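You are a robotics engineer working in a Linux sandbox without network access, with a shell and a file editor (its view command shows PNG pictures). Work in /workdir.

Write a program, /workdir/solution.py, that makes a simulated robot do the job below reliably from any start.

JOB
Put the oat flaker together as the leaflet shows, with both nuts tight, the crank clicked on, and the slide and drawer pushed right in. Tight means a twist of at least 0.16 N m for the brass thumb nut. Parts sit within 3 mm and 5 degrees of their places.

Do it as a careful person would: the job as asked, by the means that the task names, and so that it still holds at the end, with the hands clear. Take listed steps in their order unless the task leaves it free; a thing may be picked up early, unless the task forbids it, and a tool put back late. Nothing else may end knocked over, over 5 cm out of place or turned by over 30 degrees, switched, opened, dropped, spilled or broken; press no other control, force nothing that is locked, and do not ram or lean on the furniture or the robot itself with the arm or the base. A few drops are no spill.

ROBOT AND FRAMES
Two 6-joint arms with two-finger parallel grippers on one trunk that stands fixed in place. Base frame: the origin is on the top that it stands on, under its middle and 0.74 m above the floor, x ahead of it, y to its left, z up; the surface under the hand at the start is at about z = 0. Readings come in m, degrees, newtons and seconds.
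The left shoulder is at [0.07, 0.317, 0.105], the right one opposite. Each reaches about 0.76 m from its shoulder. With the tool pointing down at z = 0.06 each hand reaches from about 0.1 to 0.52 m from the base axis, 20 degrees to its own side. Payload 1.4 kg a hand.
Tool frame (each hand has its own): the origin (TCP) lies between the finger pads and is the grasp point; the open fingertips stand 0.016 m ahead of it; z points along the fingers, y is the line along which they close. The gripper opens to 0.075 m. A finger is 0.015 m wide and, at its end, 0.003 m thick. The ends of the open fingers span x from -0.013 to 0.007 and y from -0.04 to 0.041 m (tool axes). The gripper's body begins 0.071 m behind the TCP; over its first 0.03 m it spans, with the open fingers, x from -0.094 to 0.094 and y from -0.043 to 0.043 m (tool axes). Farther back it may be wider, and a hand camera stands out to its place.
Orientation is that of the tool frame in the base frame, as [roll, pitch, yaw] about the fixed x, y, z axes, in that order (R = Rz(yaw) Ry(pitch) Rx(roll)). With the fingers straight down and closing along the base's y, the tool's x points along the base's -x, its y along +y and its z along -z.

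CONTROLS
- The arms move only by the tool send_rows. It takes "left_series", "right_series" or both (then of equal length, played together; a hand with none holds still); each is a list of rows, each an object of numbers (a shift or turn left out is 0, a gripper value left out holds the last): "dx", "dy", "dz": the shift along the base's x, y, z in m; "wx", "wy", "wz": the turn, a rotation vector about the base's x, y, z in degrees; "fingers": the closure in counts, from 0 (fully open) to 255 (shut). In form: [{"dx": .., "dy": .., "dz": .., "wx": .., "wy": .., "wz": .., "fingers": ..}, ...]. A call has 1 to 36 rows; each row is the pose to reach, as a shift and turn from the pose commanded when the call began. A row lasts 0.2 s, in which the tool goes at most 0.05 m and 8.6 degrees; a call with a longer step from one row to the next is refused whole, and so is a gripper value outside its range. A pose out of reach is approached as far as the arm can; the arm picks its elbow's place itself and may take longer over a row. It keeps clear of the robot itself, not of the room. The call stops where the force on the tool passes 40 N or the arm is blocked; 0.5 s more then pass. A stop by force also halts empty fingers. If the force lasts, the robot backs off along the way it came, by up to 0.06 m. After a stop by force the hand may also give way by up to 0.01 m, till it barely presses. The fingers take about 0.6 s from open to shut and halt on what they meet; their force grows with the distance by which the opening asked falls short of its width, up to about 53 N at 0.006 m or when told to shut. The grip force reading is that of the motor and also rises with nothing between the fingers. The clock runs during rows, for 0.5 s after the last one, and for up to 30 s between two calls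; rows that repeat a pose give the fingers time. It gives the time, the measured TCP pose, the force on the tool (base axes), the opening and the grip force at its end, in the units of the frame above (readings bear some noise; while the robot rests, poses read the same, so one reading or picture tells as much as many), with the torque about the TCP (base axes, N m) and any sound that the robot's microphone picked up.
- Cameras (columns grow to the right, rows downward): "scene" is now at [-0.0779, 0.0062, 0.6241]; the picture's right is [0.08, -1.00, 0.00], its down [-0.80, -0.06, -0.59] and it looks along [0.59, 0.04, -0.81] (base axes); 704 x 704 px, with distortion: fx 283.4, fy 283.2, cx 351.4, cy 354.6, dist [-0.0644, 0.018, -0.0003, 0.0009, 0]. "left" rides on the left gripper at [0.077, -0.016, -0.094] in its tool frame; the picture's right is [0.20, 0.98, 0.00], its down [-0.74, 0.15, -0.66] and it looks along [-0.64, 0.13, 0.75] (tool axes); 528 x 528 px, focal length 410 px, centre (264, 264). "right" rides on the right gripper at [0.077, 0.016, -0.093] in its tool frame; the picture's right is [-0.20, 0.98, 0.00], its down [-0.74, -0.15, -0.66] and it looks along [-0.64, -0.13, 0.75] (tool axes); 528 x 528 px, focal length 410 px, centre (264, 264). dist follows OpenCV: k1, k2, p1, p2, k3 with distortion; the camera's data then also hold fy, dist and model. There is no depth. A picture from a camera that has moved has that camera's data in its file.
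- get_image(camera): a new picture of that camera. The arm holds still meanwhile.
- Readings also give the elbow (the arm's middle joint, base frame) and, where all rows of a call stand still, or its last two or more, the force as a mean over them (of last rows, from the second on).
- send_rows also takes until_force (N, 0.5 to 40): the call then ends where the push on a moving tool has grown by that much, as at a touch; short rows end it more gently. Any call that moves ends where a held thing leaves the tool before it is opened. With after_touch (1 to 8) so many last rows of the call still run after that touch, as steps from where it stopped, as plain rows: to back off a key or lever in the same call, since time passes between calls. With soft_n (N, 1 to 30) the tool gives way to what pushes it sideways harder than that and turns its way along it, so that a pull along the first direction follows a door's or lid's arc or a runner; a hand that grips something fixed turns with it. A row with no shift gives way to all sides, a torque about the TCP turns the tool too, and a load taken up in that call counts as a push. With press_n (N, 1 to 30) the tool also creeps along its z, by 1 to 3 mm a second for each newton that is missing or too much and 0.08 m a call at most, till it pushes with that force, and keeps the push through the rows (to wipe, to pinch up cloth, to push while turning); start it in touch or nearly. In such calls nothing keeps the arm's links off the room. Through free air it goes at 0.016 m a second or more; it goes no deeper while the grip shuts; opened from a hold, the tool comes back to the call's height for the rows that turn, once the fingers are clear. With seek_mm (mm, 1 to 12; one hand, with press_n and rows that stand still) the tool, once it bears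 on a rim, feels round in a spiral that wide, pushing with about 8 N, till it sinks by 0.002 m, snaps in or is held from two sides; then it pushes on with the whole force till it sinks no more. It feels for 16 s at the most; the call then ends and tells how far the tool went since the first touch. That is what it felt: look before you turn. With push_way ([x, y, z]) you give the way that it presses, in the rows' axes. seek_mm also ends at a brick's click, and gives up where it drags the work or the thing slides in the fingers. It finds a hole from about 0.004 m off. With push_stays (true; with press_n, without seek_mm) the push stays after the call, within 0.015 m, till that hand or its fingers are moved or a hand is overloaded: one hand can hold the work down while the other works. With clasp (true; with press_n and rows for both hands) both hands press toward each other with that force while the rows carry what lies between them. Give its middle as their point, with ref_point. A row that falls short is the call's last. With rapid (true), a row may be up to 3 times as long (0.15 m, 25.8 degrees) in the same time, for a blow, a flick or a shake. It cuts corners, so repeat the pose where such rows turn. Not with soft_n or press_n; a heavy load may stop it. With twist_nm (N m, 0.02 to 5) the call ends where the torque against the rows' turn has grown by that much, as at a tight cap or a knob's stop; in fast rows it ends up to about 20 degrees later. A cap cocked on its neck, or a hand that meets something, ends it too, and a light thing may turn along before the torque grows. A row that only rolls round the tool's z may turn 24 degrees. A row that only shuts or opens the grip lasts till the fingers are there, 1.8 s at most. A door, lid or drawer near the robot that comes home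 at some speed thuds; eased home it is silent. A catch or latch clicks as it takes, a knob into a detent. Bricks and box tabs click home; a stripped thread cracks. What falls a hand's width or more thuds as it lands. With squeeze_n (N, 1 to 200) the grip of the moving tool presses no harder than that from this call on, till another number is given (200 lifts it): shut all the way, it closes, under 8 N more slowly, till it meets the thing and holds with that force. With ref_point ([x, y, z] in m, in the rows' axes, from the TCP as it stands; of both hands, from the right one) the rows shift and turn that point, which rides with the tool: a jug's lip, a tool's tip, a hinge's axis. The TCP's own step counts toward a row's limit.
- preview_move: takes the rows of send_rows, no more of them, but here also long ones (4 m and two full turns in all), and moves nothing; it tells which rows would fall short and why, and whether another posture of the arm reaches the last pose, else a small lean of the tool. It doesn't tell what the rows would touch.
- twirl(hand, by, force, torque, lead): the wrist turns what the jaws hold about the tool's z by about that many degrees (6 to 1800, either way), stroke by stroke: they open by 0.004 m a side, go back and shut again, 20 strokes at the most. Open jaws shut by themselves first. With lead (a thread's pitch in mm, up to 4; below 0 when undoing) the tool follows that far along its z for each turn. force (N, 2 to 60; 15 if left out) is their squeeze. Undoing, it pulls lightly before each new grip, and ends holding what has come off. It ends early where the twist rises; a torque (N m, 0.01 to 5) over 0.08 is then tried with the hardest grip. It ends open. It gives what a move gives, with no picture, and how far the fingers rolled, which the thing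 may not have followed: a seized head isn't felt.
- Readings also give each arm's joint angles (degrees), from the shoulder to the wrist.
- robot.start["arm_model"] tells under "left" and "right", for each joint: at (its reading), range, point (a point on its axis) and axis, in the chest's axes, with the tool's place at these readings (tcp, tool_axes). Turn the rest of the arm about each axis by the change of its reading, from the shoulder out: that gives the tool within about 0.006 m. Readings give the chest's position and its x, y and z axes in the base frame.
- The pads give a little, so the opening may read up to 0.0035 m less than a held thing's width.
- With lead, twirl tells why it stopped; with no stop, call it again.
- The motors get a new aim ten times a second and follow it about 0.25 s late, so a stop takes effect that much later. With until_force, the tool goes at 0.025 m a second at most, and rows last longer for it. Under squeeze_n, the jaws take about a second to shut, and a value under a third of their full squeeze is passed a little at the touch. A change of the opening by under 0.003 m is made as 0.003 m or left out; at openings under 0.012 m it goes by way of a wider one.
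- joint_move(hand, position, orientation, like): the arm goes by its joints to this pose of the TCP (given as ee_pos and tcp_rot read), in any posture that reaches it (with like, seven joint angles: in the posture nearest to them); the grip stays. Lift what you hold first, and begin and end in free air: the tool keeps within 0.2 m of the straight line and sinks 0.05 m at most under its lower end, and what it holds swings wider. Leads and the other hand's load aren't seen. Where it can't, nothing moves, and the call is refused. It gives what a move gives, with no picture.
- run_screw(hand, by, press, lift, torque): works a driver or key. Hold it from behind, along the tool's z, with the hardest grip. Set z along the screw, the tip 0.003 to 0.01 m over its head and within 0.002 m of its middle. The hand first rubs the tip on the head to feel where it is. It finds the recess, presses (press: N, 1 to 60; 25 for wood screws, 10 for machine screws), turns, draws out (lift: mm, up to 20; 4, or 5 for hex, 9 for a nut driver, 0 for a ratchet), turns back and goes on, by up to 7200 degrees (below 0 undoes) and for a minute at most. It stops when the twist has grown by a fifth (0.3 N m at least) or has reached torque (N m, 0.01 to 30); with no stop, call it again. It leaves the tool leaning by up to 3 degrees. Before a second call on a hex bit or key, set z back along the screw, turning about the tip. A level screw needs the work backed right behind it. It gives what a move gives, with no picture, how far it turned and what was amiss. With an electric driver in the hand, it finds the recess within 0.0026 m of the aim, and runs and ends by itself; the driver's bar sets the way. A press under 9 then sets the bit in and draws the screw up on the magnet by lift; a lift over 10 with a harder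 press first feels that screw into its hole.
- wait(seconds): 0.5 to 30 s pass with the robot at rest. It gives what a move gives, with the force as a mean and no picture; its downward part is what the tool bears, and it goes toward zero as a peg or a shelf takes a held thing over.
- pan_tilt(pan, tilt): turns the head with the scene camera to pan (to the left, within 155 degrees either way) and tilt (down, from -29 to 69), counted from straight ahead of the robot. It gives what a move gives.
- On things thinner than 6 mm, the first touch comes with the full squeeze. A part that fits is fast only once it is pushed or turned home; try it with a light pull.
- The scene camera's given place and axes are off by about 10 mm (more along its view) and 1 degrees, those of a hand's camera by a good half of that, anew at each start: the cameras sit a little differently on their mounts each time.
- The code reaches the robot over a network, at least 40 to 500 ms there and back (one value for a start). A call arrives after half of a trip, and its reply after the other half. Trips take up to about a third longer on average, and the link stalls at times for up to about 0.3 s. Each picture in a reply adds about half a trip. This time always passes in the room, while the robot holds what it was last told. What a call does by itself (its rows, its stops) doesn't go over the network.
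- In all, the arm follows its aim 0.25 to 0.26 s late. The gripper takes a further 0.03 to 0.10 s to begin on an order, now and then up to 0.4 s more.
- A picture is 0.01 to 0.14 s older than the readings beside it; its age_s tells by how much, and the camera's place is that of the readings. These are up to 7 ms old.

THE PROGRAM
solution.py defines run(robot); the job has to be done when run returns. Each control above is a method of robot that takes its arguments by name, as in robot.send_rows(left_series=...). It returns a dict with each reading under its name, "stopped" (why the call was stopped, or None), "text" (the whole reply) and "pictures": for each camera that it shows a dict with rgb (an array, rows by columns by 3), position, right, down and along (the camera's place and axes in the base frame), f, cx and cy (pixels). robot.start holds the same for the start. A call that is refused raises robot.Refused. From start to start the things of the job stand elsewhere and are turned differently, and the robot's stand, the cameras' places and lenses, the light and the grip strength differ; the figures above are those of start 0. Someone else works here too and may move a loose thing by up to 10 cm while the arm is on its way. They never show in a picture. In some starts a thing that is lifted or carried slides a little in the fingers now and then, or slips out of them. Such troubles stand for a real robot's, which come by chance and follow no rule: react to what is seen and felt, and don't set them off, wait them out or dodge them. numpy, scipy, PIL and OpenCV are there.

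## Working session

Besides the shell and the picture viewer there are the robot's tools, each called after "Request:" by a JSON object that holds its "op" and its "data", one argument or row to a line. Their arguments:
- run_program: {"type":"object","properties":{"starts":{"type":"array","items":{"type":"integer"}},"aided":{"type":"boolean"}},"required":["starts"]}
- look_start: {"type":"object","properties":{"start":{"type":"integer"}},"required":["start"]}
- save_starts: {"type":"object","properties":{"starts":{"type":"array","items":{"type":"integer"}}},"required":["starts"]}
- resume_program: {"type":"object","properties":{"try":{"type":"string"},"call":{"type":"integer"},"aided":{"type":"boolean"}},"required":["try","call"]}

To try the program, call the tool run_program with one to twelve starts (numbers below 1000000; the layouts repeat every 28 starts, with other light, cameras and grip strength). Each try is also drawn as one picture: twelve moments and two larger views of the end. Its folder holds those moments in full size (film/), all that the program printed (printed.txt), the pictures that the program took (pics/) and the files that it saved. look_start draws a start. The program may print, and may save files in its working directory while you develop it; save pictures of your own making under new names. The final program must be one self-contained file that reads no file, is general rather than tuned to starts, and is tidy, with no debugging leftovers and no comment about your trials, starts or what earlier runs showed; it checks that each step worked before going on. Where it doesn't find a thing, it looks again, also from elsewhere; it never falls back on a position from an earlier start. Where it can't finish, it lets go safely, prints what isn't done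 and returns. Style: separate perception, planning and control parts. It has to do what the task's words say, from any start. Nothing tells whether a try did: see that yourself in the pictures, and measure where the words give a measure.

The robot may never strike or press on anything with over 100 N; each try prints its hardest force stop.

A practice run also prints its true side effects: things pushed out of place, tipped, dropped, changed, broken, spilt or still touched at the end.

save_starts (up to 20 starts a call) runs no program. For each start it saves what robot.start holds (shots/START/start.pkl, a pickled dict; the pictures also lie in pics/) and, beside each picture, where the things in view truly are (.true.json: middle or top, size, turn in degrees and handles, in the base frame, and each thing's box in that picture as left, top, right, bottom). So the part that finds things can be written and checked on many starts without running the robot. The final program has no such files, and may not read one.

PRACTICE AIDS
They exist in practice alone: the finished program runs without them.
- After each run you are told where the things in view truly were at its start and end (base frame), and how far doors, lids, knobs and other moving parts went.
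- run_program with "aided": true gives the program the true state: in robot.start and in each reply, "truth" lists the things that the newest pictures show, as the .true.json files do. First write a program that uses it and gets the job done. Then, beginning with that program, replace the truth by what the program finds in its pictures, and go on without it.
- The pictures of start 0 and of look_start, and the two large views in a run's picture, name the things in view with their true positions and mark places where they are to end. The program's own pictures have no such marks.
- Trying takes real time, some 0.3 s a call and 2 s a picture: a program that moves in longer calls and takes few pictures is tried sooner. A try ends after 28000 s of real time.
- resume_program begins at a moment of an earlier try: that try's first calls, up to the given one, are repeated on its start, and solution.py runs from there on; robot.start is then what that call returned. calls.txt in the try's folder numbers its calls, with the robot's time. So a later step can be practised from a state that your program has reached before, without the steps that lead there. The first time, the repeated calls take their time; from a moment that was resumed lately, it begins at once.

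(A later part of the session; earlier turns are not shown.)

```bash
cd /workdir && cat src/c_parts.py src/e_world.py
```

```text
# =====================================================================================
# The things, in millimetres.  Each is drawn as it sits in the flaker: x to the back, y to the left.
# =====================================================================================

BOTH = (1, -1)
CHEEK_TOP, STUD_TOP, STUD_Y, SLOT_X, GROOVE_X = 130.5, 157.6, 51.3, 15.55, 38.15
SLOT_FLOOR, GROOVE_FLOOR, BASE_TOP, CHEEK_IN, CHEEK_OUT, CHEEK_END = 107.9, 78.8, 17.8, 39.35, 63.15, 50.0


def circle(axis, middle, radius, level):
    corners = ring(axis, middle, radius, level)
    return np.vstack([corners, corners[:1]])


def knob(axis, middle, radius, start, end):
    edge = np.sign(end - start)
    return lathed(axis, middle, [(start, radius - 3), (start + edge, radius - 1), (start + 3 * edge, radius),
                                 (end - 3 * edge, radius), (end - edge, radius - 1), (end, radius - 3)], 0.3, 20)


def frame_shape():
    solids = [block((-75.3, 59.6), (-75.3, 75.3), (1.5, BASE_TOP)),
              block((41.8, CHEEK_END), (-CHEEK_IN, CHEEK_IN), (BASE_TOP, 76.1)), block((-3, 23), (-101, 101), (0, 7), 0)]
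    for side in BOTH:
        ys, upper = (CHEEK_IN * side, CHEEK_OUT * side), (GROOVE_FLOOR, CHEEK_TOP)
        solids += [block((-CHEEK_END, CHEEK_END), ys, (BASE_TOP, GROOVE_FLOOR)),
                   block((-24.1, 24.1), ys, (GROOVE_FLOOR, SLOT_FLOOR)), block((-7, 7), ys, (SLOT_FLOOR, CHEEK_TOP)),
                   rod(2, (0, side * STUD_Y), 2.8, (CHEEK_TOP, STUD_TOP), 0.7, 18)]
        for end in BOTH:
            solids += [block((24.1 * end, 35.8 * end), ys, upper), block((40.5 * end, CHEEK_END * end), ys, upper),
                       block((35.8 * end, 40.5 * end), (44.3 * side, CHEEK_OUT * side), upper)]
    return Shape(solids, spacing=0.0025)


def bush_shape():
    solids = [block((-4.7, 4.7), (-15.4, 15.4), (0.3, 5.6), 0.6)]
    for side in BOTH:
        solids.append(block((4.7 * side, 8 * side), (-15.4, 15.4), (0.3, 21.4)))
        solids += [block((8 * side, 10.85 * side), (13 * end, 15.4 * end), (0.3, 21.4)) for end in BOTH]
    return Shape(solids, spacing=0.001)


def roller_shape(right_end, *collar):
    drum = lathed(1, (0, 0), [(-34, 14), (-33, 15), (33, 15), (34, 14)], 0.6)
    return Shape([drum, rod(1, (0, 0), 4, (-right_end, 80), sides=18), *collar], spacing=0.0015)


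def clamp_shape():
    feet = [block((end * SLOT_X - 3.3, end * SLOT_X + 3.3), (-8.1, 8.1), (-7.5, 0)) for end in BOTH]
    return Shape([block((-31, 31), (-12, 12), (0, 17)), *feet], [circle(2, (0, 0), 3.5, 17)], 0.001)


def crank_shape():
    grip = lathed(1, (0, -72), [(-18, 7), (-22, 9.1), (-67, 9.1), (-71, 7)], 0.7, 20)
    return Shape([rod(1, (0, 0), 10, (-18, 0)), block((-6.5, 6.5), (-18, -13), (-77, 0)), grip], spacing=0.0012)


def hopper_shape():
    solids = [block((-40, 40), (-36.6, 36.6), (0, 38.7))]
    solids += [block((32 * end, 35.5 * end), (-33, 33), (-5, 0), 0) for end in BOTH]
    sections = ((40, 36.6, 38.7), (17, 31, 38.7), (60, 60, 93), (54.4, 54.4, 93))
    for side in BOTH:
        wall = (54.4 * side, 60 * side)
        solids += [block(wall, (-60, 60), (93, 107)), block((-54.4, 54.4), wall, (93, 107)),
                   Solid([(x * side, y * end, z) for x, y, z in sections for end in BOTH]),
                   Solid([(x * end, y * side, z) for x, y, z in sections for end in BOTH])]
    return Shape(solids, [[(-40, 26, 19), (-40, -26, 19), (-40, -26, 23.7), (-40, 26, 23.7), (-40, 26, 19)]])


def slide_shape():
    top = [(0, 14.4, 3.5), (0, 25.5, 3.5), (78, 25.5, 3.5), (78, -25.5, 3.5), (0, -25.5, 3.5), (0, -14.4, 3.5)]
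    return Shape([block((0, 78), (-25.5, 25.5), (0, 3.5), 0), block((-15.3, 0), (-14.4, 14.4), (0, 17.5))], [top], 0.0012)


def drawer_shape():
    solids = [block((0, 91.2), (-38.3, 38.3), (0, 4)), block((-7.2, 0), (-46, 46), (0, 56.7))]
    solids += [block((0, 91.2), (38.3 * side, 33.7 * side), (4, 51.4)) for side in BOTH]
    solids += [block(xs, (-33.7, 33.7), (4, 51.4)) for xs in ((0, 4.6), (86.6, 91.2))]
    return Shape(solids + [rod(0, (0, 30), 4.8, (-7.2, -18.2), 0.5, 18), knob(0, (0, 30), 11, -18.2, -29.5)])


def lid_shape():
    return Shape([block((-61, 61), (-61, 61), (0, 6)), block((-53, 53), (-53, 53), (-5, 0), 0),
                  rod(2, (0, 0), 5.8, (6, 24), 0.5, 18), knob(2, (0, 0), 12.2, 24, 33.5)])


def rest_shape():
    bars = [block((-47, 47), (side * 46, side * 58), (0, 24), 0.5) for side in BOTH]
    return Shape(bars + [block((-12, 12), (-46, 46), (0, 4.2), 0.3)])


def leaflet_shape():
    board = [(x + thickness, y, z) for x, z in ((0, 0), (137, 264)) for y in (-211, 211) for thickness in (0, 2)]
    return Shape([Solid(board), block((2, 190), (-211, 211), (0, 3), 0)], spacing=0.006)


FRAME, BUSH, CLAMP, CRANK = frame_shape(), bush_shape(), clamp_shape(), crank_shape()
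HOPPER, SLIDE, DRAWER, LID, REST = hopper_shape(), slide_shape(), drawer_shape(), lid_shape(), rest_shape()
SHORT_ROLLER = roller_shape(80)
LONG_ROLLER = roller_shape(92, rod(1, (0, 0), 8, (-80, -72), 1.5))
LEAFLET, BOWL = leaflet_shape(), Shape([lathed(2, (0, 0), [(0, 35), (35, 72), (74, 95)])], spacing=0.004)
GUARD = Shape([block((-1.9, 1.9), (-43.5, 43.5), (0, 60))], spacing=0.0015, clear=True)
GUARD_BLOCK = Shape([block((-38, 38), (-30, 30), (0, 17.7))])
NUT = Shape([rod(2, (0, 0), 11.9, (0, 16))], [circle(2, (0, 0), 4.1, z) for z in (0, 16)], 0.001)

FINGER_OUTLINE = np.array([(-57.9, 2.86, -43.8), (-16.65, 0.05, 1.85), (-4.2, 0.05, 15.6), (6.1, 0.05, 15.65),
                           (6.85, 2.7, 16), (7, 7.55, -11.6), (7.1, 22.9, -48.8)])


@functools.lru_cache(maxsize=None)
def hand_shape(opening_mm):
    """The fingers and the gripper's body in the tool frame; they only hide other things."""
    knee = [(-28, 1, -11.6), (-28, 7.5, -11.6), (7, 0.5, -11.6), FINGER_OUTLINE[5]]
    blade = [*FINGER_OUTLINE[1:5], (-4.2, 2.7, 15.6), *knee]
    root = [(7.2, 30, -68), (7.2, 2.5, -68), (-85, 3, -68), (-85, 26, -68), *knee]
    solids = [Solid((np.array(points) + [0, opening_mm / 2, 0]) * [1, side, 1], 0)
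              for points in (blade, root) for side in BOTH]
    return Shape(solids + [block((-97, 8), (-48, 48), (-92, -66), 0), rod(2, (-44, 0), 32, (-92, -180), 0, 8)])


def outline_shape(opening_mm):
    """The outline of the fingers as the hand's own camera sees it."""
    lines = [(FINGER_OUTLINE + [0, opening_mm / 2, 0]) * [1, side, 1] for side in BOTH]
    return Shape([block((-94, 8), (-48, 48), (-110, -100), 0)], lines, 0.001)


FINGER_SECTIONS = [(14.2, -5.4, 3), (11, -8.4, 3.3), (7, -12, 4), (2, -16.5, 5), (-4, -22, 6), (-12, -29, 8),
                   (-22, -38, 12), (-34, -49, 17), (-48, -62, 23), (-60, -97, 25)]
BODY_SPHERES = [(x, y, -82, 20) for x in (-80, -45, -10) for y in (-26, 0, 26)] + [
    (-44, 0, -112, 34), (-44, 0, -150, 38), (10, 0, -112, 14), (35, 0, -110, 14), (60, 0, -108, 14)]


@functools.lru_cache(maxsize=None)
def hand_spheres(opening_mm, camera_y_mm):
    """Rows of x, y, z, radius that cover the hand, in the tool frame."""
    rows = BODY_SPHERES + [(87, camera_y_mm, -105, 20)]
    for z, far, thickness in FINGER_SECTIONS:
        radius = thickness / 2
        for x in np.linspace(far + radius, 7 - radius, int((7 - far - thickness) / max(4, 1.6 * radius)) + 2):
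            rows += [(x, side * (opening_mm / 2 + radius), z, radius) for side in BOTH]
    return np.array(rows) * MM
# =====================================================================================
# The world: the kinds of part, the ways to hold them, and where everything is believed to be
# =====================================================================================

FINGERTIP = 0.016


def pinches(centre, closing, width, depths, cost=0.0, along=None, leans=range(-180, 180, 10)):
    """Grasps that close along one axis, with the fingertips reaching so many mm past the centre.

    Gives rows of (tool pose in the part's frame, width, cost), one for each lean about the closing
    axis, counted from the direction given as along.
    """
    closing = unit(closing)
    if along is None:
        along = -Z if abs(closing[2]) < 0.5 else X
    rows = []
    for lean, depth, side in itertools.product(leans, depths, BOTH):
        z = turn(closing, lean)[:3, :3] @ along
        rotation = np.stack([np.cross(side * closing, z), side * closing, z], 1)
        position = np.array(centre) * MM + z * (depth * MM - FINGERTIP)
        rows.append((pose(position, rotation), width * MM, cost + 0.5 * (depths[0] - depth)))
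    return rows


def turns(axis, step, period=360):
    return [turn(axis, angle) for angle in np.arange(0, period, step)]


class Kind:
    """A sort of thing.

    lying lists the turns in which it can rest on the table, the usual one first; alike lists the turns
    that leave it looking the same; the tint is its redness and yellowness against the table's.
    """

    def __init__(self, name, shape, count=1, tint=None, lying=(np.eye(4),), alike=(np.eye(4),), grasps=()):
        self.name, self.shape, self.count, self.tint, self.alike = name, shape, count, tint, list(alike)
        self.lying = [lifted(T, -apply(T, shape.corners)[:, 2].min()) for T in lying]
        self.grasps, self.widths, self.costs = (np.array([row[k] for row in grasps]) for k in range(3))

    def yaws(self, place, step):
        """The turns about the upright that make a difference to a thing that lies so."""
        up = place[2, :3]
        return np.arange(0, 360 / sum(up @ T[:3, :3] @ up > 0.99 for T in self.alike), step)

    def at(self, spot, yaw, lying):
        """The pose in which its middle is over a spot on the table."""
        place = turn(Z, yaw) @ lying
        return shift(*(spot - apply(place, self.shape.middle))[:2]) @ place


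def roller_grasps():
    return [row for spin in turns(Y, 15) for y in (-12, 0, 12) for row in
            pinches((0, y, 0), spin[:3, 0], 30, [5], abs(y) / 6, -spin[:3, 2], range(-40, 41, 20))]


def round_grasps(height, width, depths):
    return [row for spin in turns(Z, 15, 180) for row in
            pinches((0, 0, height), spin[:3, 0], width, depths, leans=range(-60, 61, 10))]


def hopper_grasps():
    return [row for side in turns(Z, 90) for row in
            pinches(side[:3, :3] @ [57.2, 0, 101], side[:3, 0], 5.6, [4], leans=range(-60, 61, 10))]


def drawer_grasps():
    leans = range(-50, 51, 10)
    sides = [row for side in BOTH for x, cost in ((20, 0), (45, 1)) for row in
             pinches((x, 36 * side, 40), Y, 4.6, [8], cost, leans=leans)]
    return sides + pinches((88.9, 0, 40), X, 4.6, [8], 3, leans=leans) + pinches((-1.3, 0, 42), X, 11.8, [6], 3, leans=leans)


HALF_TURNS = turns(Z, 180)
KINDS = {kind.name: kind for kind in (
    Kind("leaflet", LEAFLET), Kind("frame", FRAME),
    Kind("hopper", HOPPER, grasps=hopper_grasps()),
    Kind("bowl", BOWL, alike=turns(Z, 15)),
    Kind("drawer", DRAWER, grasps=drawer_grasps()),
    Kind("lid", LID, alike=turns(Z, 90), grasps=round_grasps(28.7, 24.4, [8])),
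    Kind("roller rest", REST), Kind("guard block", GUARD_BLOCK, alike=HALF_TURNS),
    Kind("long roller", LONG_ROLLER, alike=turns(Y, 15), grasps=roller_grasps()),
    Kind("short roller", SHORT_ROLLER, alike=[flip @ spin for flip in HALF_TURNS for spin in turns(Y, 15)],
         grasps=roller_grasps()),
    Kind("guard", GUARD, 2, alike=HALF_TURNS, grasps=pinches((0, 0, 50), X, 3.8, [7, 4], leans=range(-60, 61, 10))),
    Kind("slide", SLIDE, grasps=pinches((-8.5, 0, 10), Y, 28.8, [4], leans=range(-60, 61, 10))),
    Kind("clamp", CLAMP, 2, alike=HALF_TURNS, grasps=pinches((0, 0, 10), Y, 24, [5, 3])),
    Kind("crank", CRANK, lying=[turn(Y, -90)], grasps=pinches((0, -5, 0), Z, 20, [4], along=X)),
    Kind("nut", NUT, 2, alike=turns(Z, 15), grasps=round_grasps(9, 23.8, [4])),
    Kind("bush", BUSH, 4, alike=HALF_TURNS,
         grasps=pinches((0, 0, 10), Y, 30.8, [5.5, 3.5]) + pinches((0, 0, 13), X, 18, [4], 4)))}
STANDS = {"roller rest": (("long roller", shift(-0.0313, 0, 0.024)), ("short roller", shift(0.0313, 0, 0.024))),
          "guard block": (("guard", shift(-0.024, 0, 0.005)), ("guard", shift(0.024, 0, 0.005)))}


class Thing:
    """One thing in the room.  While an arm holds it, its pose follows from that arm's."""

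    def __init__(self, kind, place):
        self.kind, self.shape = kind, kind.shape
        self.place, self.holder, self.grip, self.fitted = place, None, None, False

    @property
    def pose(self):
        return self.place if self.holder is None else self.holder.pose @ self.grip

    @property
    def middle(self):
        return apply(self.pose, self.shape.middle)

    @property
    def top(self):
        return apply(self.pose, self.shape.corners)[:, 2].max()


def obstacle(place, xs, ys, zs):
    return Thing(Kind("obstacle", Shape([block(xs, ys, zs, 0)])), place)


class World:
    """The frame, the other things and the two arms."""

    def __init__(self, arms):
        self.arms, self.frame = arms, None
        self.things = [obstacle(np.eye(4), (-50, 50), (-50, 50), (0, 50)),
                       obstacle(np.eye(4), (-110, 25), (-25, 25), (0, 700))]
        self.things += [obstacle(arm.nominal.mount, (-38, 38), (-102, 102), (0, 2)) for arm in arms]

    def add(self, name, place):
        self.things.append(Thing(KINDS[name], place))
        return self.things[-1]

    def named(self, name):
        return [thing for thing in self.things if thing.kind.name == name]

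    def loose(self, name):
        return [thing for thing in self.named(name) if not thing.fitted]

    def other(self, arm):
        return self.arms[1] if arm is self.arms[0] else self.arms[0]

    def load(self, arm):
        return next((thing for thing in self.things if thing.holder is arm), None)
```

```bash
cd /workdir && cat src/d_kinematics.py src/f_vision.py
```

```text
# =====================================================================================
# Kinematics
# =====================================================================================


class Kinematics:
    """Closed-form model of one arm.  Joint rows are [base, shoulder, elbow, pitch, yaw, roll], as read.

    Its errors are the joints' offsets (6), the mount's and the tool's displacement (6 each) and the
    sag of three joints.  Without errors it is the model that the robot itself uses.
    """

    SHOULDER = np.array([0.02, 0.105])
    UPPER, FORE, FORE_BEND, WRIST = 0.264, float(np.hypot(0.245, 0.06)), 13.761, 0.074
    TCP_FROM_WRIST = np.array([0.044, 0.0, 0.1663])
    USUAL_ERRORS = np.r_[np.zeros(18), 1, 1, 1]
    ERROR_SPREADS = np.r_[1.5, 0.6, 0.8, 1.3, 1.5, 1.8, [0.002] * 3, 0.4, 0.6, 0.01, [0.0012] * 3, [0.2] * 3, [0.3] * 3]

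    def __init__(self, description, errors=np.zeros(21)):
        self.description, self.errors = description, errors
        self.mount = displaced(shift(*description["point"][0][:2]), errors[6:12])
        self.tool = shift(*self.TCP_FROM_WRIST) @ displaced(np.eye(4), errors[12:18])
        limits = np.array(description["range"], float)[[0, 1, 3, 4, 5, 6]]
        limits[[0, 5]] *= np.sign(description["axis"][0][2])
        self.low, self.high = limits.min(1), limits.max(1)
        self.low[4], self.high[4] = 15, 165

    def _misreading(self, q):
        a = np.radians(q)
        lean = a[:, 1:4].sum(1)
        slant = np.cos(lean) * np.cos(a[:, 4])
        sag = np.zeros_like(q)
        sag[:, 1] = self.errors[18] * (0.37 * np.sin(a[:, 1]) + 0.27 * np.sin(a[:, 1] + a[:, 2] - 0.24))
        sag[:, 3] = self.errors[19] * 0.64 * np.sin(lean)
        sag[:, 4] = -self.errors[20] * (0.25 * slant + 0.12 * np.tanh(10 * slant))
        return self.errors[:6] + sag

    def solve(self, poses):
        """Joint angles for tool poses, and how many degrees each solution is within the limits."""
        T = inverse(self.mount) @ np.asarray(poses).reshape(-1, 4, 4) @ inverse(self.tool)
        tx, tz, wrist = T[:, :3, 0], T[:, :3, 2], T[:, :3, 3]
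        azimuth = np.arctan2(wrist[:, 1], wrist[:, 0])
        out = np.stack([np.cos(azimuth), np.sin(azimuth), 0 * azimuth], 1)
        lean = np.arctan2((tz * out).sum(1), tz[:, 2]) % (2 * np.pi)
        r = np.hypot(wrist[:, 0], wrist[:, 1]) - self.WRIST * np.sin(lean) - self.SHOULDER[0]
        h = wrist[:, 2] - self.WRIST * np.cos(lean) - self.SHOULDER[1]
        cosine = (r * r + h * h - self.UPPER ** 2 - self.FORE ** 2) / (2 * self.UPPER * self.FORE)
        bend = np.arccos(np.clip(cosine, -1, 1))
        shoulder = np.arctan2(r, h) - np.arctan2(self.FORE * np.sin(bend), self.UPPER + self.FORE * np.cos(bend))
        hinge = out * np.cos(lean)[:, None] - Z * np.sin(lean)[:, None]
        yaw = np.arccos(np.clip((tz * np.cross(Z, out)).sum(1), -1, 1))
        roll = np.arctan2((np.cross(hinge, tx) * tz).sum(1), (hinge * tx).sum(1))
        true = np.degrees(np.stack([azimuth, shoulder, bend, lean - shoulder - bend, yaw, roll], 1))
        true += [0, 0, self.FORE_BEND, -self.FORE_BEND, 0, 0]
        q = true - self._misreading(true - self.errors[:6])
        margin = np.minimum(q - self.low, self.high - q).min(1)
        return q, np.minimum(margin, (0.965 - cosine) * 100)

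    def chain(self, joints):
        """Tool poses, and the shoulder, elbow, pitch joint and wrist points, for rows of joints."""
        q = np.asarray(joints, float).reshape(-1, 6)
        a = np.radians(q + self._misreading(q))
        out = np.stack([np.cos(a[:, 0]), np.sin(a[:, 0]), 0 * a[:, 0]], 1)

        def link(angle):
            return out * np.sin(angle)[:, None] + Z * np.cos(angle)[:, None]

        lean = a[:, 1:4].sum(1)
        shoulder = out * self.SHOULDER[0] + Z * self.SHOULDER[1]
        elbow = shoulder + self.UPPER * link(a[:, 1])
        pitch = elbow + self.FORE * link(a[:, 1] + a[:, 2] - np.radians(self.FORE_BEND))
        wrist = pitch + self.WRIST * link(lean)
        tz = link(lean) * np.sin(a[:, 4:5]) + np.cross(Z, out) * np.cos(a[:, 4:5])
        hinge = link(lean + np.pi / 2)
        tx = hinge * np.cos(a[:, 5:6]) + np.cross(tz, hinge) * np.sin(a[:, 5:6])
        T = np.tile(np.eye(4), (len(a), 1, 1))
        T[:, :3] = np.stack([tx, np.cross(tz, tx), tz, wrist], 2)
        return self.mount @ T @ self.tool, apply(self.mount, np.stack([shoulder, elbow, pitch, wrist], 1))

    def tool_pose(self, joints):
        return self.chain(joints)[0][0]
# =====================================================================================
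# Perception: fitting shapes to the edges in pictures
# =====================================================================================


def camera_pose(data):
    u, _, vt = np.linalg.svd(np.array([data["right"], data["down"], data["along"]], float).T)
    return pose(data["position"], u @ vt)


class Picture:
    """One camera picture.  Points are given to it in the camera's own frame."""

    def __init__(self, data):
        self.pose, self.arm = camera_pose(data), None
        self.rgb = np.asarray(data["rgb"])[..., :3].astype(np.float32)
        self.size = self.rgb.shape[0]
        self.f = float(data["f"])
        self.centre = np.array([data["cx"], data["cy"]], float) - 0.5
        if data.get("dist") is not None:
            K = np.array([[self.f, 0, self.centre[0]], [0, data["fy"], self.centre[1]], [0, 0, 1]])
            square = K.copy()
            square[1, 1] = self.f
            self.rgb = cv2.undistort(self.rgb, K, np.array(data["dist"], float), None, square)
        self.smooth = cv2.GaussianBlur(self.rgb, (0, 0), 0.6)
        self.blockers = []
        self._maps = {}

    def project(self, points):
        return points[..., :2] / np.maximum(points[..., 2:], 1e-3) * self.f + self.centre

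    def rays(self, pixels):
        flat = (np.asarray(pixels, float) - self.centre) / self.f
        return np.concatenate([flat, np.ones_like(flat[..., :1])], -1)

    def inside(self, pixels, border=3):
        return ((pixels > border) & (pixels < self.size - 1 - border)).all(-1)

    def sample(self, pixels, image=None):
        grid = np.asarray(pixels, np.float32).reshape(len(pixels), -1, 2)
        image = self.smooth if image is None else image
        return cv2.remap(image, grid, None, cv2.INTER_LINEAR, borderMode=cv2.BORDER_REPLICATE)

    def tints(self):
        """Redness and yellowness of each pixel against the table round about, which has (1, 0)."""
        logs = np.log(cv2.GaussianBlur(self.rgb, (0, 0), 0.9) + 10)
        red, yellow = logs[..., 0] - logs[..., 1], logs[..., 1] - logs[..., 2]
        reddest = red - np.abs(yellow) >= np.percentile(red - np.abs(yellow), 90)
        table = (red > 0.5 * np.median(red[reddest])) & (np.abs(yellow - np.median(yellow[reddest])) < 0.1)

        def spread(values):
            small = cv2.resize(values.astype(np.float32), None, fx=0.125, fy=0.125, interpolation=cv2.INTER_AREA)
            return cv2.resize(cv2.GaussianBlur(small, (0, 0), 3), values.shape)

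        def of_table(values):
            return (spread(values * table) + 0.002 * np.median(values[table])) / (spread(table) + 0.002)

        return np.stack([red / of_table(red), yellow - of_table(yellow)], -1)

    def outline(self, shape, T, canvas=None, corner=(0, 0), scale=1.0):
        """Fills in what a shape covers, on a canvas that shows the picture from a corner on."""
        canvas = np.zeros((self.size, self.size), np.uint8) if canvas is None else canvas
        for solid in shape.solids:
            points = apply(T, solid.points)
            if points[:, 2].max() > 0.02:
                points[:, 2] = np.maximum(points[:, 2], 0.02)
                pixels = (self.project(points) + 0.5 - corner) / scale - 0.5
                cv2.fillConvexPoly(canvas, cv2.convexHull(np.round(8 * pixels).astype(np.int32)), 1, shift=3)
        return canvas

    def on_table(self, pixels, height=0.0):
        """Where the rays through the pixels meet a level plane, in the base frame."""
        rays = self.rays(pixels) @ self.pose[:3, :3].T
        return self.pose[:3, 3] + rays * (height - self.pose[2, 3]) / np.minimum(rays[..., 2:], -1e-3)

    def edge_profiles(self, pixels, normals, reach):
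        """Edge strength along each normal, in half-pixel steps out to the reach."""
        steps = np.arange(-2 * reach - 1, 2 * reach + 2) / 2
        line = pixels[:, None] + steps[:, None] * normals[:, None]
        along = (normals[:, ::-1] * [1, -1])[:, None]
        colour = sum(self.sample(line + k * along) for k in (-1.5, 0, 1.5)) / 3
        slope = np.linalg.norm(colour[:, 2:] - colour[:, :-2], axis=2)
        level = cv2.blur(colour.mean(2), (9, 1))[:, 1:-1]
        return steps[1:-1], slope / np.sqrt(level + 25) * 10

    def direction_maps(self, tolerance):
        """For 12 directions, how clearly such an edge passes within about the tolerance of each cell."""
        if tolerance not in self._maps:
            image = cv2.GaussianBlur(self.rgb, (0, 0), 0.9)
            gx, gy = (cv2.Sobel(image, cv2.CV_32F, 1 - k, k, scale=1 / 8) for k in (0, 1))
            xx, yy, xy = (gx * gx).sum(2), (gy * gy).sum(2), (gx * gy).sum(2)
            power = np.hypot(xx - yy, 2 * xy) * 100 / (image.mean(2) + 25)
            angle = np.arctan2(2 * xy, xx - yy)
            maps = []
            for k in range(12):
                m = power / (power + 16) * np.maximum(np.cos(angle - k * np.pi / 6), 0) ** 4
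                m = cv2.dilate(m.astype(np.float32), np.ones((tolerance + 1 - tolerance % 2,) * 2, np.uint8))
                maps.append(cv2.GaussianBlur(m, (0, 0), 0.4 * tolerance)[::2, ::2])
            maps = np.array(maps)
            self._maps[tolerance] = maps - 0.7 * maps.mean(0)
        return self._maps[tolerance]


def visible_edges(picture, shape, T, others=()):
    """Indices of the shape's edge points that show when it has the pose T in the camera's frame."""
    index = shape.seen_from(inverse(T)[:3, 3])
    points = apply(T, shape.points[index])
    keep = (points[:, 2] > 0.02) & picture.inside(picture.project(points))
    for other, place, grow in list(picture.blockers) + list(others):
        back = inverse(place)
        keep[keep] = ~other.hides(back[:3, 3], apply(back, points[keep]), grow)
    return index[keep]


def edge_lines(picture, shape, T, index):
    """Pixels and unit normals of edge points, and how little each edge is foreshortened."""
    points = apply(T, shape.points[index])
    pixels = picture.project(points)
    along = picture.project(points + 1e-4 * shape.tangents[index] @ T[:3, :3].T) - pixels
    length = np.linalg.norm(along, axis=1) + 1e-12
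    return pixels, along[:, ::-1] * [1, -1] / length[:, None], length * points[:, 2] / (1e-4 * picture.f)


class Matches:
    """Model edge points paired with the picture edges found near them."""

    def __init__(self, picture, shape, T, others, reach):
        self.picture = picture
        index = visible_edges(picture, shape, T, others)
        pixels, normals, stretch = edge_lines(picture, shape, T, index)
        self.points, self.normals = shape.points[index], normals
        self.share = shape.weights[index] * np.minimum(stretch, 1)
        self.targets, self.quality = pixels, np.zeros(len(index))
        if len(index) == 0:
            return
        steps, strength = picture.edge_profiles(pixels, normals, reach + 1)
        peak = (strength[:, 1:-1] >= strength[:, :-2]) & (strength[:, 1:-1] > strength[:, 2:])
        value = strength[:, 1:-1] / (strength[:, 1:-1] + 8)
        off = steps[1:-1] / (0.6 * reach)
        if reach > 8:
            off = (steps[1:-1] - (normals @ self._common_shift(peak * value, reach))[:, None]) / 2.5
        best = np.argmax(peak * value * np.exp(-0.5 * off ** 2), axis=1)
        rows = np.arange(len(index))
        a, b, c = (strength[rows, best + k] for k in range(3))
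        offset = steps[best + 1] + 0.5 * np.clip(0.5 * (a - c) / np.minimum(a - 2 * b + c, -1e-6), -1, 1)
        self.targets = pixels + offset[:, None] * normals
        self.quality = peak[rows, best] * b ** 2 / (b ** 2 + 25)

    def _common_shift(self, peaks, reach):
        """The shift in the picture that brings most of the model's edges onto peaks."""
        some = slice(None, None, len(peaks) // 300 + 1)
        near = np.max([np.roll(peaks[some], k, 1) * np.exp(-k * k / 14) for k in range(-6, 7)], axis=0)
        shifts = np.array([s for s in itertools.product(range(-reach, reach + 1), repeat=2) if np.hypot(*s) <= reach])
        columns = np.round(2 * self.normals[some] @ shifts.T).astype(int) + near.shape[1] // 2
        score = self.share[some] @ np.take_along_axis(near, columns, 1)
        return shifts[np.argmax(score * (1 - 0.15 * (shifts ** 2).sum(1) / reach ** 2))]

    def errors(self, T):
        return ((self.picture.project(apply(T, self.points)) - self.targets) * self.normals).sum(1)

    def support(self, T, tolerance=1.0):
        """The share of the visible model edges that lie on a picture edge."""
        close = np.exp(-0.5 * (self.errors(T) / tolerance) ** 2)
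        return float((self.share * self.quality * close).sum() / (self.share.sum() + 3))


class Fit:
    """Robust least squares for parameters that place shapes in pictures.

    layout(parameters) returns one (picture, shape, pose in the camera's frame, hiding shapes) per
    item.  The parameters start at zero, where they are expected within the given spreads.
    """

    EDGE_NOISE = 0.8

    def __init__(self, layout, spreads, start=None, reaches=(6, 4, 3, 2, 2)):
        spreads = np.asarray(spreads, float)
        x = np.zeros(len(spreads)) if start is None else np.array(start, float)
        for reach in reaches:
            items = layout(x)
            self.matches = [Matches(*item, reach) for item in items]
            weight = np.concatenate([m.share * m.quality for m in self.matches]) / self.EDGE_NOISE ** 2
            errors = self._errors(items)
            slopes = np.stack([(self._errors(layout(x + 1e-3 * d)) - errors) / 1e-3 for d in np.diag(spreads)], 1)
            step = np.zeros(len(x))
            for scale in (0.6 * reach, 0.4 * reach, 0.25 * reach, 0.25 * reach):
                robust = weight / (1 + ((errors + slopes @ step) / scale) ** 2) ** 2
                normal = slopes.T @ (slopes * robust[:, None]) + np.eye(len(x))
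                step = -np.linalg.solve(normal, slopes.T @ (robust * errors) + x / spreads)
            x = x + step * spreads
        self.x, self.items = x, layout(x)
        self.covariance = np.linalg.inv(normal) * np.outer(spreads, spreads)
        self.supports = [m.support(item[2]) for m, item in zip(self.matches, self.items)]
        self.counts = [float(m.share.sum()) for m in self.matches]

    def _errors(self, items):
        return np.concatenate([m.errors(item[2]) for m, item in zip(self.matches, items)])


def nudged(T, step, about=(0, 0, 0)):
    """Pose T moved in its own axes by a shift and a turn about one of its points."""
    return T @ shift(*(np.asarray(about) + step[:3])) @ turn(step[3:6], 1.0) @ shift(*(-np.asarray(about)))


def slide_search(picture, shape, guesses, window, tolerance=4, others=(), keep=6):
    """Slides each guess over the picture by up to window pixels; gives the best (score, pose) pairs."""
    cells = int(window // 2)
    maps = np.pad(picture.direction_maps(tolerance), ((0, 0), (cells, cells), (cells, cells)))
    patches = np.lib.stride_tricks.sliding_window_view(maps, (2 * cells + 1,) * 2, axis=(1, 2))
    found, eyes, views = [], [], []
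    for T in guesses:
        eye = unit(inverse(T)[:3, 3] - shape.middle)
        known = np.argmax(np.array(eyes) @ eye) if eyes else None
        if known is None or eyes[known] @ eye < 0.995:
            index = visible_edges(picture, shape, T, others)
            known = len(eyes)
            eyes.append(eye)
            views.append(index[::len(index) // 160 + 1])
        index = views[known]
        pixels, normals, stretch = edge_lines(picture, shape, T, index)
        share = shape.weights[index] * np.minimum(stretch, 1)
        inside = picture.inside(pixels)
        if inside.sum() < 8:
            continue
        cell = np.round(pixels[inside] / 2).astype(int)
        direction = np.round(np.arctan2(normals[inside, 1], normals[inside, 0]) * 12 / np.pi).astype(int) % 12
        score = np.tensordot(share[inside].astype(np.float32), patches[direction, cell[:, 1], cell[:, 0]], 1)
        row, column = np.unravel_index(np.argmax(score), score.shape)
        middle = apply(T, shape.middle)
        moved = picture.rays(picture.project(middle) + 2 * (np.array([column, row]) - cells))
        found.append((score[row, column] / (share.sum() + 4), turn(np.cross(unit(middle), unit(moved)), 57.3) @ T))
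    return sorted(found, key=lambda pair: -pair[0])[:keep]
```

```bash
cd /workdir && cat src/g_perception.py src/g_survey.py
```

```text
# =====================================================================================
# Perception: where the things and the hands are
# =====================================================================================

HAND_SPREADS = np.array([0.002, 0.002, 0.002, 0.4, 0.4, 0.4])
ON_TABLE = np.array([0.01, 0.01, 0.0001, 0.05, 0.05, 10])
IN_HAND = np.array([0.002, 0.0005, 0.002, 0.7, 4, 0.7])
ANYHOW = np.array([0.004, 0.004, 0.004, 5, 5, 5])


def hiding_shapes(world, picture, thing):
    """The other things, in the camera's frame, that may stand in front of a thing."""
    back = inverse(picture.pose)
    target = apply(back, thing.middle)
    found = []
    for other in world.things:
        middle = apply(back, other.middle)
        along = np.clip(middle @ target / (target @ target), 0, 1)
        if other is not thing and not other.shape.clear and other.kind.name != "obstacle" \
                and norm(middle - along * target) < other.shape.radius + along * thing.shape.radius:
            found.append((other.shape, back @ other.pose, 0.0))
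    return found


class Adjustment:
    """Fits things, and the hands that carry them and the cameras, to pictures taken at rest.

    free maps each thing that may be out of place to its spreads: in the base's axes, or in the tool's
    if it is held.  The anchors are taken as they are.
    """

    def __init__(self, world, pictures, free, anchors=(), hands=HAND_SPREADS, reaches=(16, 6, 4, 3, 2, 2)):
        self.free, self.things = list(free), list(free) + list(anchors)
        carriers = [picture.arm for picture in pictures] + [thing.holder for thing in free]
        self.arms = [arm for arm in world.arms if arm in carriers]
        self.tools = {arm: displaced(arm.pose, -arm.correction) for arm in self.arms}
        self.before = {thing: (thing.grip if thing.holder else thing.place, thing.middle) for thing in free}
        pairs = [(picture, thing, hiding_shapes(world, picture, thing)) for thing in self.things for picture in pictures]

        def layout(x):
            self._unpack(x)
            eyes = {p: inverse(self.hands[p.arm] @ p.arm.camera if p.arm else p.pose) for p in pictures}
            return [(p, thing.shape, eyes[p] @ self.poses.get(thing, thing.place), others) for p, thing, others in pairs]

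        start = np.concatenate([arm.correction for arm in self.arms] + [np.zeros(6 * len(free))])
        self.fit = Fit(layout, np.concatenate([hands] * len(self.arms) + list(free.values())), start, reaches)
        counts = np.reshape(self.fit.counts, (len(self.things), -1))
        supports = np.reshape(self.fit.supports, counts.shape)
        self.count = dict(zip(self.things, counts.sum(1)))
        self.support = dict(zip(self.things, (supports * counts).sum(1) / np.maximum(counts.sum(1), 1e-6)))

    def _unpack(self, x):
        steps = x.reshape(-1, 6)
        self.corrections = dict(zip(self.arms, steps))
        self.hands = {arm: displaced(self.tools[arm], step) for arm, step in self.corrections.items()}
        self.poses, self.grips = {}, {}
        for thing, step in zip(self.free, steps[len(self.arms):]):
            T, middle = self.before[thing]
            if thing.holder:
                self.grips[thing] = displaced(np.eye(4), step) @ T
                self.poses[thing] = self.hands[thing.holder] @ self.grips[thing]
            else:
                self.poses[thing] = displaced(pose(middle), step) @ pose(-middle) @ T

    def accept(self):
        for arm, step in self.corrections.items():
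            arm.correction = step.copy()
        for thing in self.free:
            if thing.holder:
                thing.grip = self.grips[thing]
            else:
                thing.place = self.poses[thing]


def spun(thing, yaw, offset=(0, 0, 0)):
    """A thing's pose after a turn about the upright through its middle, and a shift."""
    return pose(thing.middle + offset) @ turn(Z, yaw) @ pose(-thing.middle) @ thing.place


def table_guesses(world, picture, thing, yaws, reach, keep=4):
    """Poses on the table, within the reach of where a thing is believed to lie, that suit the picture."""
    eye, back, height = picture.pose[:3, 3], inverse(picture.pose), thing.middle[2]
    distance = norm(thing.middle - eye)
    away = unit((thing.middle - eye) * [1, 1, 0])
    step = 4 * distance ** 2 / (picture.f * thing.shape.radius)
    steps = np.arange(-(reach // step), reach // step + 1) * step
    guesses = [back @ spun(thing, yaw, away * d) for yaw in yaws for d in steps]
    window = min(reach * picture.f / distance + 8, 150)
    found = []
    for _, T in slide_search(picture, thing.shape, guesses, window, 5, hiding_shapes(world, picture, thing), 4 * keep):
        T = picture.pose @ T
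        ray = apply(T, thing.shape.middle) - eye
        spot = eye + ray * (height - eye[2]) / min(ray[2], -1e-3)
        place = spun(thing, yaw_of(T @ inverse(thing.place)), spot - thing.middle)
        if all(norm(difference(place, other) * [1, 1, 1, 0, 0, 0.0004]) > 0.003 for other in found):
            found.append(place)
    return found[:keep]


def find_on_table(world, picture, thing, yaws, reach):
    """The best fit of a thing on the table, near where it is believed to lie."""
    believed, best = thing.place, None
    for place in table_guesses(world, picture, thing, yaws, reach):
        thing.place = place
        trial = Adjustment(world, [picture], {thing: ON_TABLE}, reaches=(12, 9, 6, 4, 3, 2, 2))
        if best is None or trial.support[thing] > best.support[thing]:
            best = trial
    thing.place = believed
    return best


def find_anyhow(picture, shape, T, spreads, window, count=60):
    """The best fit of a shape that is about at T in the camera's frame: its support and its pose."""
    random = np.random.default_rng(0)
    guesses = [nudged(T, random.normal(0, spreads) * (k > 0), shape.middle) for k in range(count)]
    best = (0.0, T)
    for _, guess in slide_search(picture, shape, guesses, window, 6, keep=4):
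        fit = Fit(lambda x: [(picture, shape, nudged(guess, x, shape.middle), ())], spreads, reaches=(8, 6, 4, 3, 2, 2))
        best = max(best, (fit.supports[0], fit.items[0][2]), key=lambda pair: pair[0])
        if best[0] > 0.7:
            break
    return best


def camera_on_hand(arm, picture):
    """Where the camera sits on the hand, found from the outline of the fingers; and how well that fits."""
    picture.blockers = []
    outline, T = outline_shape(arm.opening / MM), inverse(arm.nominal_camera)
    spreads = np.array([0.004, 0.004, 0.008, 0.5, 0.5, 0.5])
    guesses = [pose(step) @ T for step in np.random.default_rng(0).normal(0, 1.3 * spreads[:3], (300, 3))]
    fits = [Fit(lambda x: [(picture, outline, displaced(np.eye(4), x) @ T, ())], spreads,
                np.r_[(guess @ inverse(T))[:3, 3], 0, 0, 0], (12, 8, 5, 3, 2))
            for _, guess in slide_search(picture, outline, guesses, 8, 6)]
    best = max(fits, key=lambda fit: fit.supports[0])
    return best.supports[0], inverse(best.items[0][2])


class Calibration:
    """Finds the frame's place and the errors of both arms from sightings of the frame."""

    NOISE = np.array([0.0005] * 3 + [0.12] * 3)
    FRAME_SPREADS = np.array([0.03, 0.03, 3.0])

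    def __init__(self, world):
        self.world, self.first_guess = world, world.frame.place
        self.sightings = {arm: [] for arm in world.arms}
        self.x = np.zeros(3 + 2 * len(Kinematics.ERROR_SPREADS))

    def add(self, arm, frame_in_camera):
        self.sightings[arm].append((arm.joints, inverse(arm.camera @ frame_in_camera)))
        self.x = least_squares(self._misfit, self.x, loss="soft_l1", f_scale=2.0, max_nfev=8).x
        self.world.frame.place, models = self._models(self.x)
        for each, model in zip(self.world.arms, models):
            each.kin = model

    def _models(self, x):
        dx, dy, yaw = x[:3] * self.FRAME_SPREADS
        errors = Kinematics.USUAL_ERRORS + x[3:].reshape(2, -1) * Kinematics.ERROR_SPREADS
        return (shift(dx, dy) @ self.first_guess @ turn(Z, yaw),
                [Kinematics(arm.nominal.description, e) for arm, e in zip(self.world.arms, errors)])

    def _misfit(self, x):
        frame, models = self._models(x)
        rows = [x]
        for arm, model in zip(self.world.arms, models):
            if self.sightings[arm]:
                joints, tools = map(np.array, zip(*self.sightings[arm]))
                expected, seen = model.chain(joints)[0], frame @ tools
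                turned = Rotation.from_matrix(seen[:, :3, :3] @ expected[:, :3, :3].transpose(0, 2, 1))
                miss = np.c_[seen[:, :3, 3] - expected[:, :3, 3], turned.as_rotvec(degrees=True)]
                rows.append((miss / self.NOISE).ravel())
        return np.concatenate(rows)


class Cameras:
    """Takes the pictures, and tells each one where it was taken from and which hands are in the way."""

    def __init__(self, robot, world):
        self.robot, self.world = robot, world

    def of_hand(self, arm):
        picture = Picture(self.robot.get_image(camera=arm.side)["pictures"][arm.side])
        arm.read_pose = picture.pose @ inverse(arm.nominal_camera)
        picture.arm, picture.pose = arm, arm.pose @ arm.camera
        return self._with_hands(picture)

    def _with_hands(self, picture):
        picture.blockers = [(hand_shape(int(round(arm.opening / MM))), inverse(picture.pose) @ arm.pose,
                             0.001 if arm is picture.arm else 0.002) for arm in self.world.arms]
        return picture
# =====================================================================================
# Perception: taking stock of the table
# =====================================================================================


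def disc(radius):
    return cv2.getStructuringElement(cv2.MORPH_ELLIPSE, (2 * radius + 1,) * 2)


class Stocktaking:
    """Explains what stands out from the table in one picture, thing by thing.

    Its map is 1 where something is still unexplained, -1 on the bare table and 0 where nothing can be told.
    """

    def __init__(self, world, picture):
        self.world, self.picture, self.back = world, picture, inverse(picture.pose)
        bare = (picture.tints[..., 0] > 0.72) & (np.abs(picture.tints[..., 1]) < 0.12)
        self.map = np.where(bare, -1, 1).astype(np.float32)
        spots = picture.on_table(np.dstack(np.meshgrid(*[np.arange(picture.size)] * 2)))
        if picture.arm is None:
            world.table = self._table_edges(bare, spots)
        self.map[((spots[..., :2] < world.table[0]) | (spots[..., :2] > world.table[1])).any(-1)] = 0
        for shape, T, _ in picture.blockers:
            self._cross_out(shape, T, 0.003)
        for arm in world.arms:
            self._cross_out(arm_shape(arm), self.back, 0.0)
        for thing in world.things:
            if thing.shape.depth(apply(inverse(thing.pose), picture.pose[None, :3, 3]))[0] > 0.02:
                self._cross_out(thing.shape, self.back @ thing.pose, 0.004)

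    @staticmethod
    def _table_edges(bare, spots):
        within = bare & (np.abs(spots[..., 0] - 0.5) < 0.45) & (np.abs(spots[..., 1]) < 1)
        labels = ndimage.label(cv2.morphologyEx(within.astype(np.uint8), cv2.MORPH_OPEN, disc(3)))[0]
        points = spots[labels == np.argmax(np.bincount(labels[labels > 0]))]
        return np.percentile(points[:, :2], [0.2, 99.8], axis=0)

    def _cross_out(self, shape, T, margin):
        pixels = margin * self.picture.f / max(apply(T, shape.middle)[2], 0.1)
        self.map[cv2.dilate(self.picture.outline(shape, T), disc(int(pixels + 1))) > 0] = 0

    def _seeds(self, kind, lying, count):
        """Spots on the table where there is a patch of about the right size."""
        step = max(0.004, kind.shape.radius / 4)
        xs, ys = (np.arange(low, high, step) for low, high in self.world.table.T)
        spots = np.array([(x, y, apply(lying, kind.shape.middle)[2]) for x in xs for y in ys])
        points = apply(self.back, spots)
        keep = (points[:, 2] > 0.05) & self.picture.inside(self.picture.project(points))
        spots, points = spots[keep], points[keep]
        pixels, radii = self.picture.project(points), kind.shape.radius * self.picture.f / points[:, 2:]
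        sums = cv2.integral(np.maximum(self.map, 0))

        def mean(part):
            (a, b), (c, d) = (np.clip(pixels + sign * part * radii + 1, 0, self.picture.size).astype(int).T for sign in BOTH)
            return (sums[b, a] - sums[b, c] - sums[d, a] + sums[d, c]) / (2 * part * radii[:, 0]) ** 2

        merit, chosen = mean(0.5) - 0.8 * mean(1.1), []
        while len(chosen) < count and len(merit) and merit.max() > 0.03:
            chosen.append(spots[np.argmax(merit)])
            merit[np.linalg.norm(spots - chosen[-1], axis=1) < kind.shape.radius] = 0
        return chosen

    def _slide(self, shape, place, window):
        """Slides a shape's outline over the map; gives the best contrast and the pose that has it."""
        T = self.back @ place
        pixels, middle = self.picture.project(apply(T, shape.corners)), apply(place, shape.middle)
        extent = np.ptp(pixels, axis=0).max()
        scale = 1 + int(extent // 60)
        reach = int(window * extent / scale)
        corner = np.floor(pixels.min(0)) - 4 * scale
        width, height = (np.ptp(pixels, axis=0) / scale).astype(int) + 10
        inside = self.picture.outline(shape, T, np.zeros((height, width), np.uint8), corner, scale)
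        around = cv2.dilate(inside, disc(3)) - inside
        kernel = (inside / max(inside.sum(), 1) - around / max(around.sum(), 1)).astype(np.float32) / 2
        origin = corner - reach * scale + (scale - 1) / 2
        patch = cv2.warpAffine(self.map, np.c_[scale * np.eye(2), origin], (width + 2 * reach, height + 2 * reach),
                               flags=cv2.INTER_LINEAR | cv2.WARP_INVERSE_MAP)
        _, contrast, _, best = cv2.minMaxLoc(cv2.matchTemplate(patch, kernel, cv2.TM_CCORR))
        pixel = self.picture.project(apply(self.back, middle)) + scale * (np.array(best) - reach)
        return contrast, pose(self.picture.on_table(pixel, middle[2]) - middle) @ place

    def _rated(self, kind, place):
        thing = Thing(kind, place)
        fit = Adjustment(self.world, [self.picture], {thing: ON_TABLE}, hands=HAND_SPREADS / 100, reaches=(5, 3, 2, 2))
        place = fit.poses[thing]
        covered = (self.picture.outline(kind.shape, self.back @ place) > 0) & (self.map > 0)
        tint = self.picture.tints[covered].mean(0) if covered.any() else np.array([1.0, 0.0])
        score = self._slide(kind.shape, place, 0)[0] + 0.7 * fit.support[thing]
        self.last = (round(self._slide(kind.shape, place, 0)[0], 2), round(fit.support[thing], 2), tint.round(2))  #D
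        if kind.tint is not None:
            score -= max(0.0, norm(tint - kind.tint) - 0.2)
        return score, place

    def best(self, kind, poses):
        """The score and the pose of the best match for a kind of thing, lying in one of these ways."""
        found = []
        for lying in poses:
            for spot in self._seeds(kind, lying, 6 + kind.count):
                trials = [self._slide(kind.shape, kind.at(spot, yaw, lying), 0.3) for yaw in kind.yaws(lying, 15)]
                found += sorted(trials, key=lambda pair: -pair[0])[:4]
        found = [self._slide(kind.shape, place, 0.1) for _, place in sorted(found, key=lambda pair: -pair[0])[:16]]
        found = sorted(found, key=lambda pair: -pair[0])[:6]
        return max([self._rated(kind, place) for _, place in found] + [(0.0, None)], key=lambda pair: pair[0])

    def take(self, name, place):
        thing = self.world.add(name, place)
        self._cross_out(thing.shape, self.back @ place, 0.004)
        return thing

    def find_missing(self):
        for kind in KINDS.values():
            while len(self.world.named(kind.name)) < kind.count:
                members = STANDS.get(kind.name, ())
                sought = kind
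                if members:
                    shape = merged([(kind.shape, np.eye(4))] + [(KINDS[name].shape, T) for name, T in members])
                    sought = Kind(kind.name, shape, alike=kind.alike)
                score, place = self.best(sought, kind.lying[:1])
                if place is not None: self._rated(sought, place); self.notes.append((kind.name, score, *self.last))  #D
                if score < 0.55:
                    break
                self.take(kind.name, place)
                for name, T in members:
                    self.take(name, place @ T)


def arm_shape(arm):
    """A rough hull of an arm's links, in the base frame."""
    joints = [arm.kin.mount[:3, 3], *arm.kin.chain(arm.joints)[1][0]]
    ball = np.vstack([sign * np.eye(3) for sign in BOTH] + [np.array(list(itertools.product(BOTH, repeat=3))) * 0.58]) * 0.052
    return Shape([Solid(np.vstack([a + ball, b + ball]) / MM, 0) for a, b in zip(joints, joints[1:])])
```

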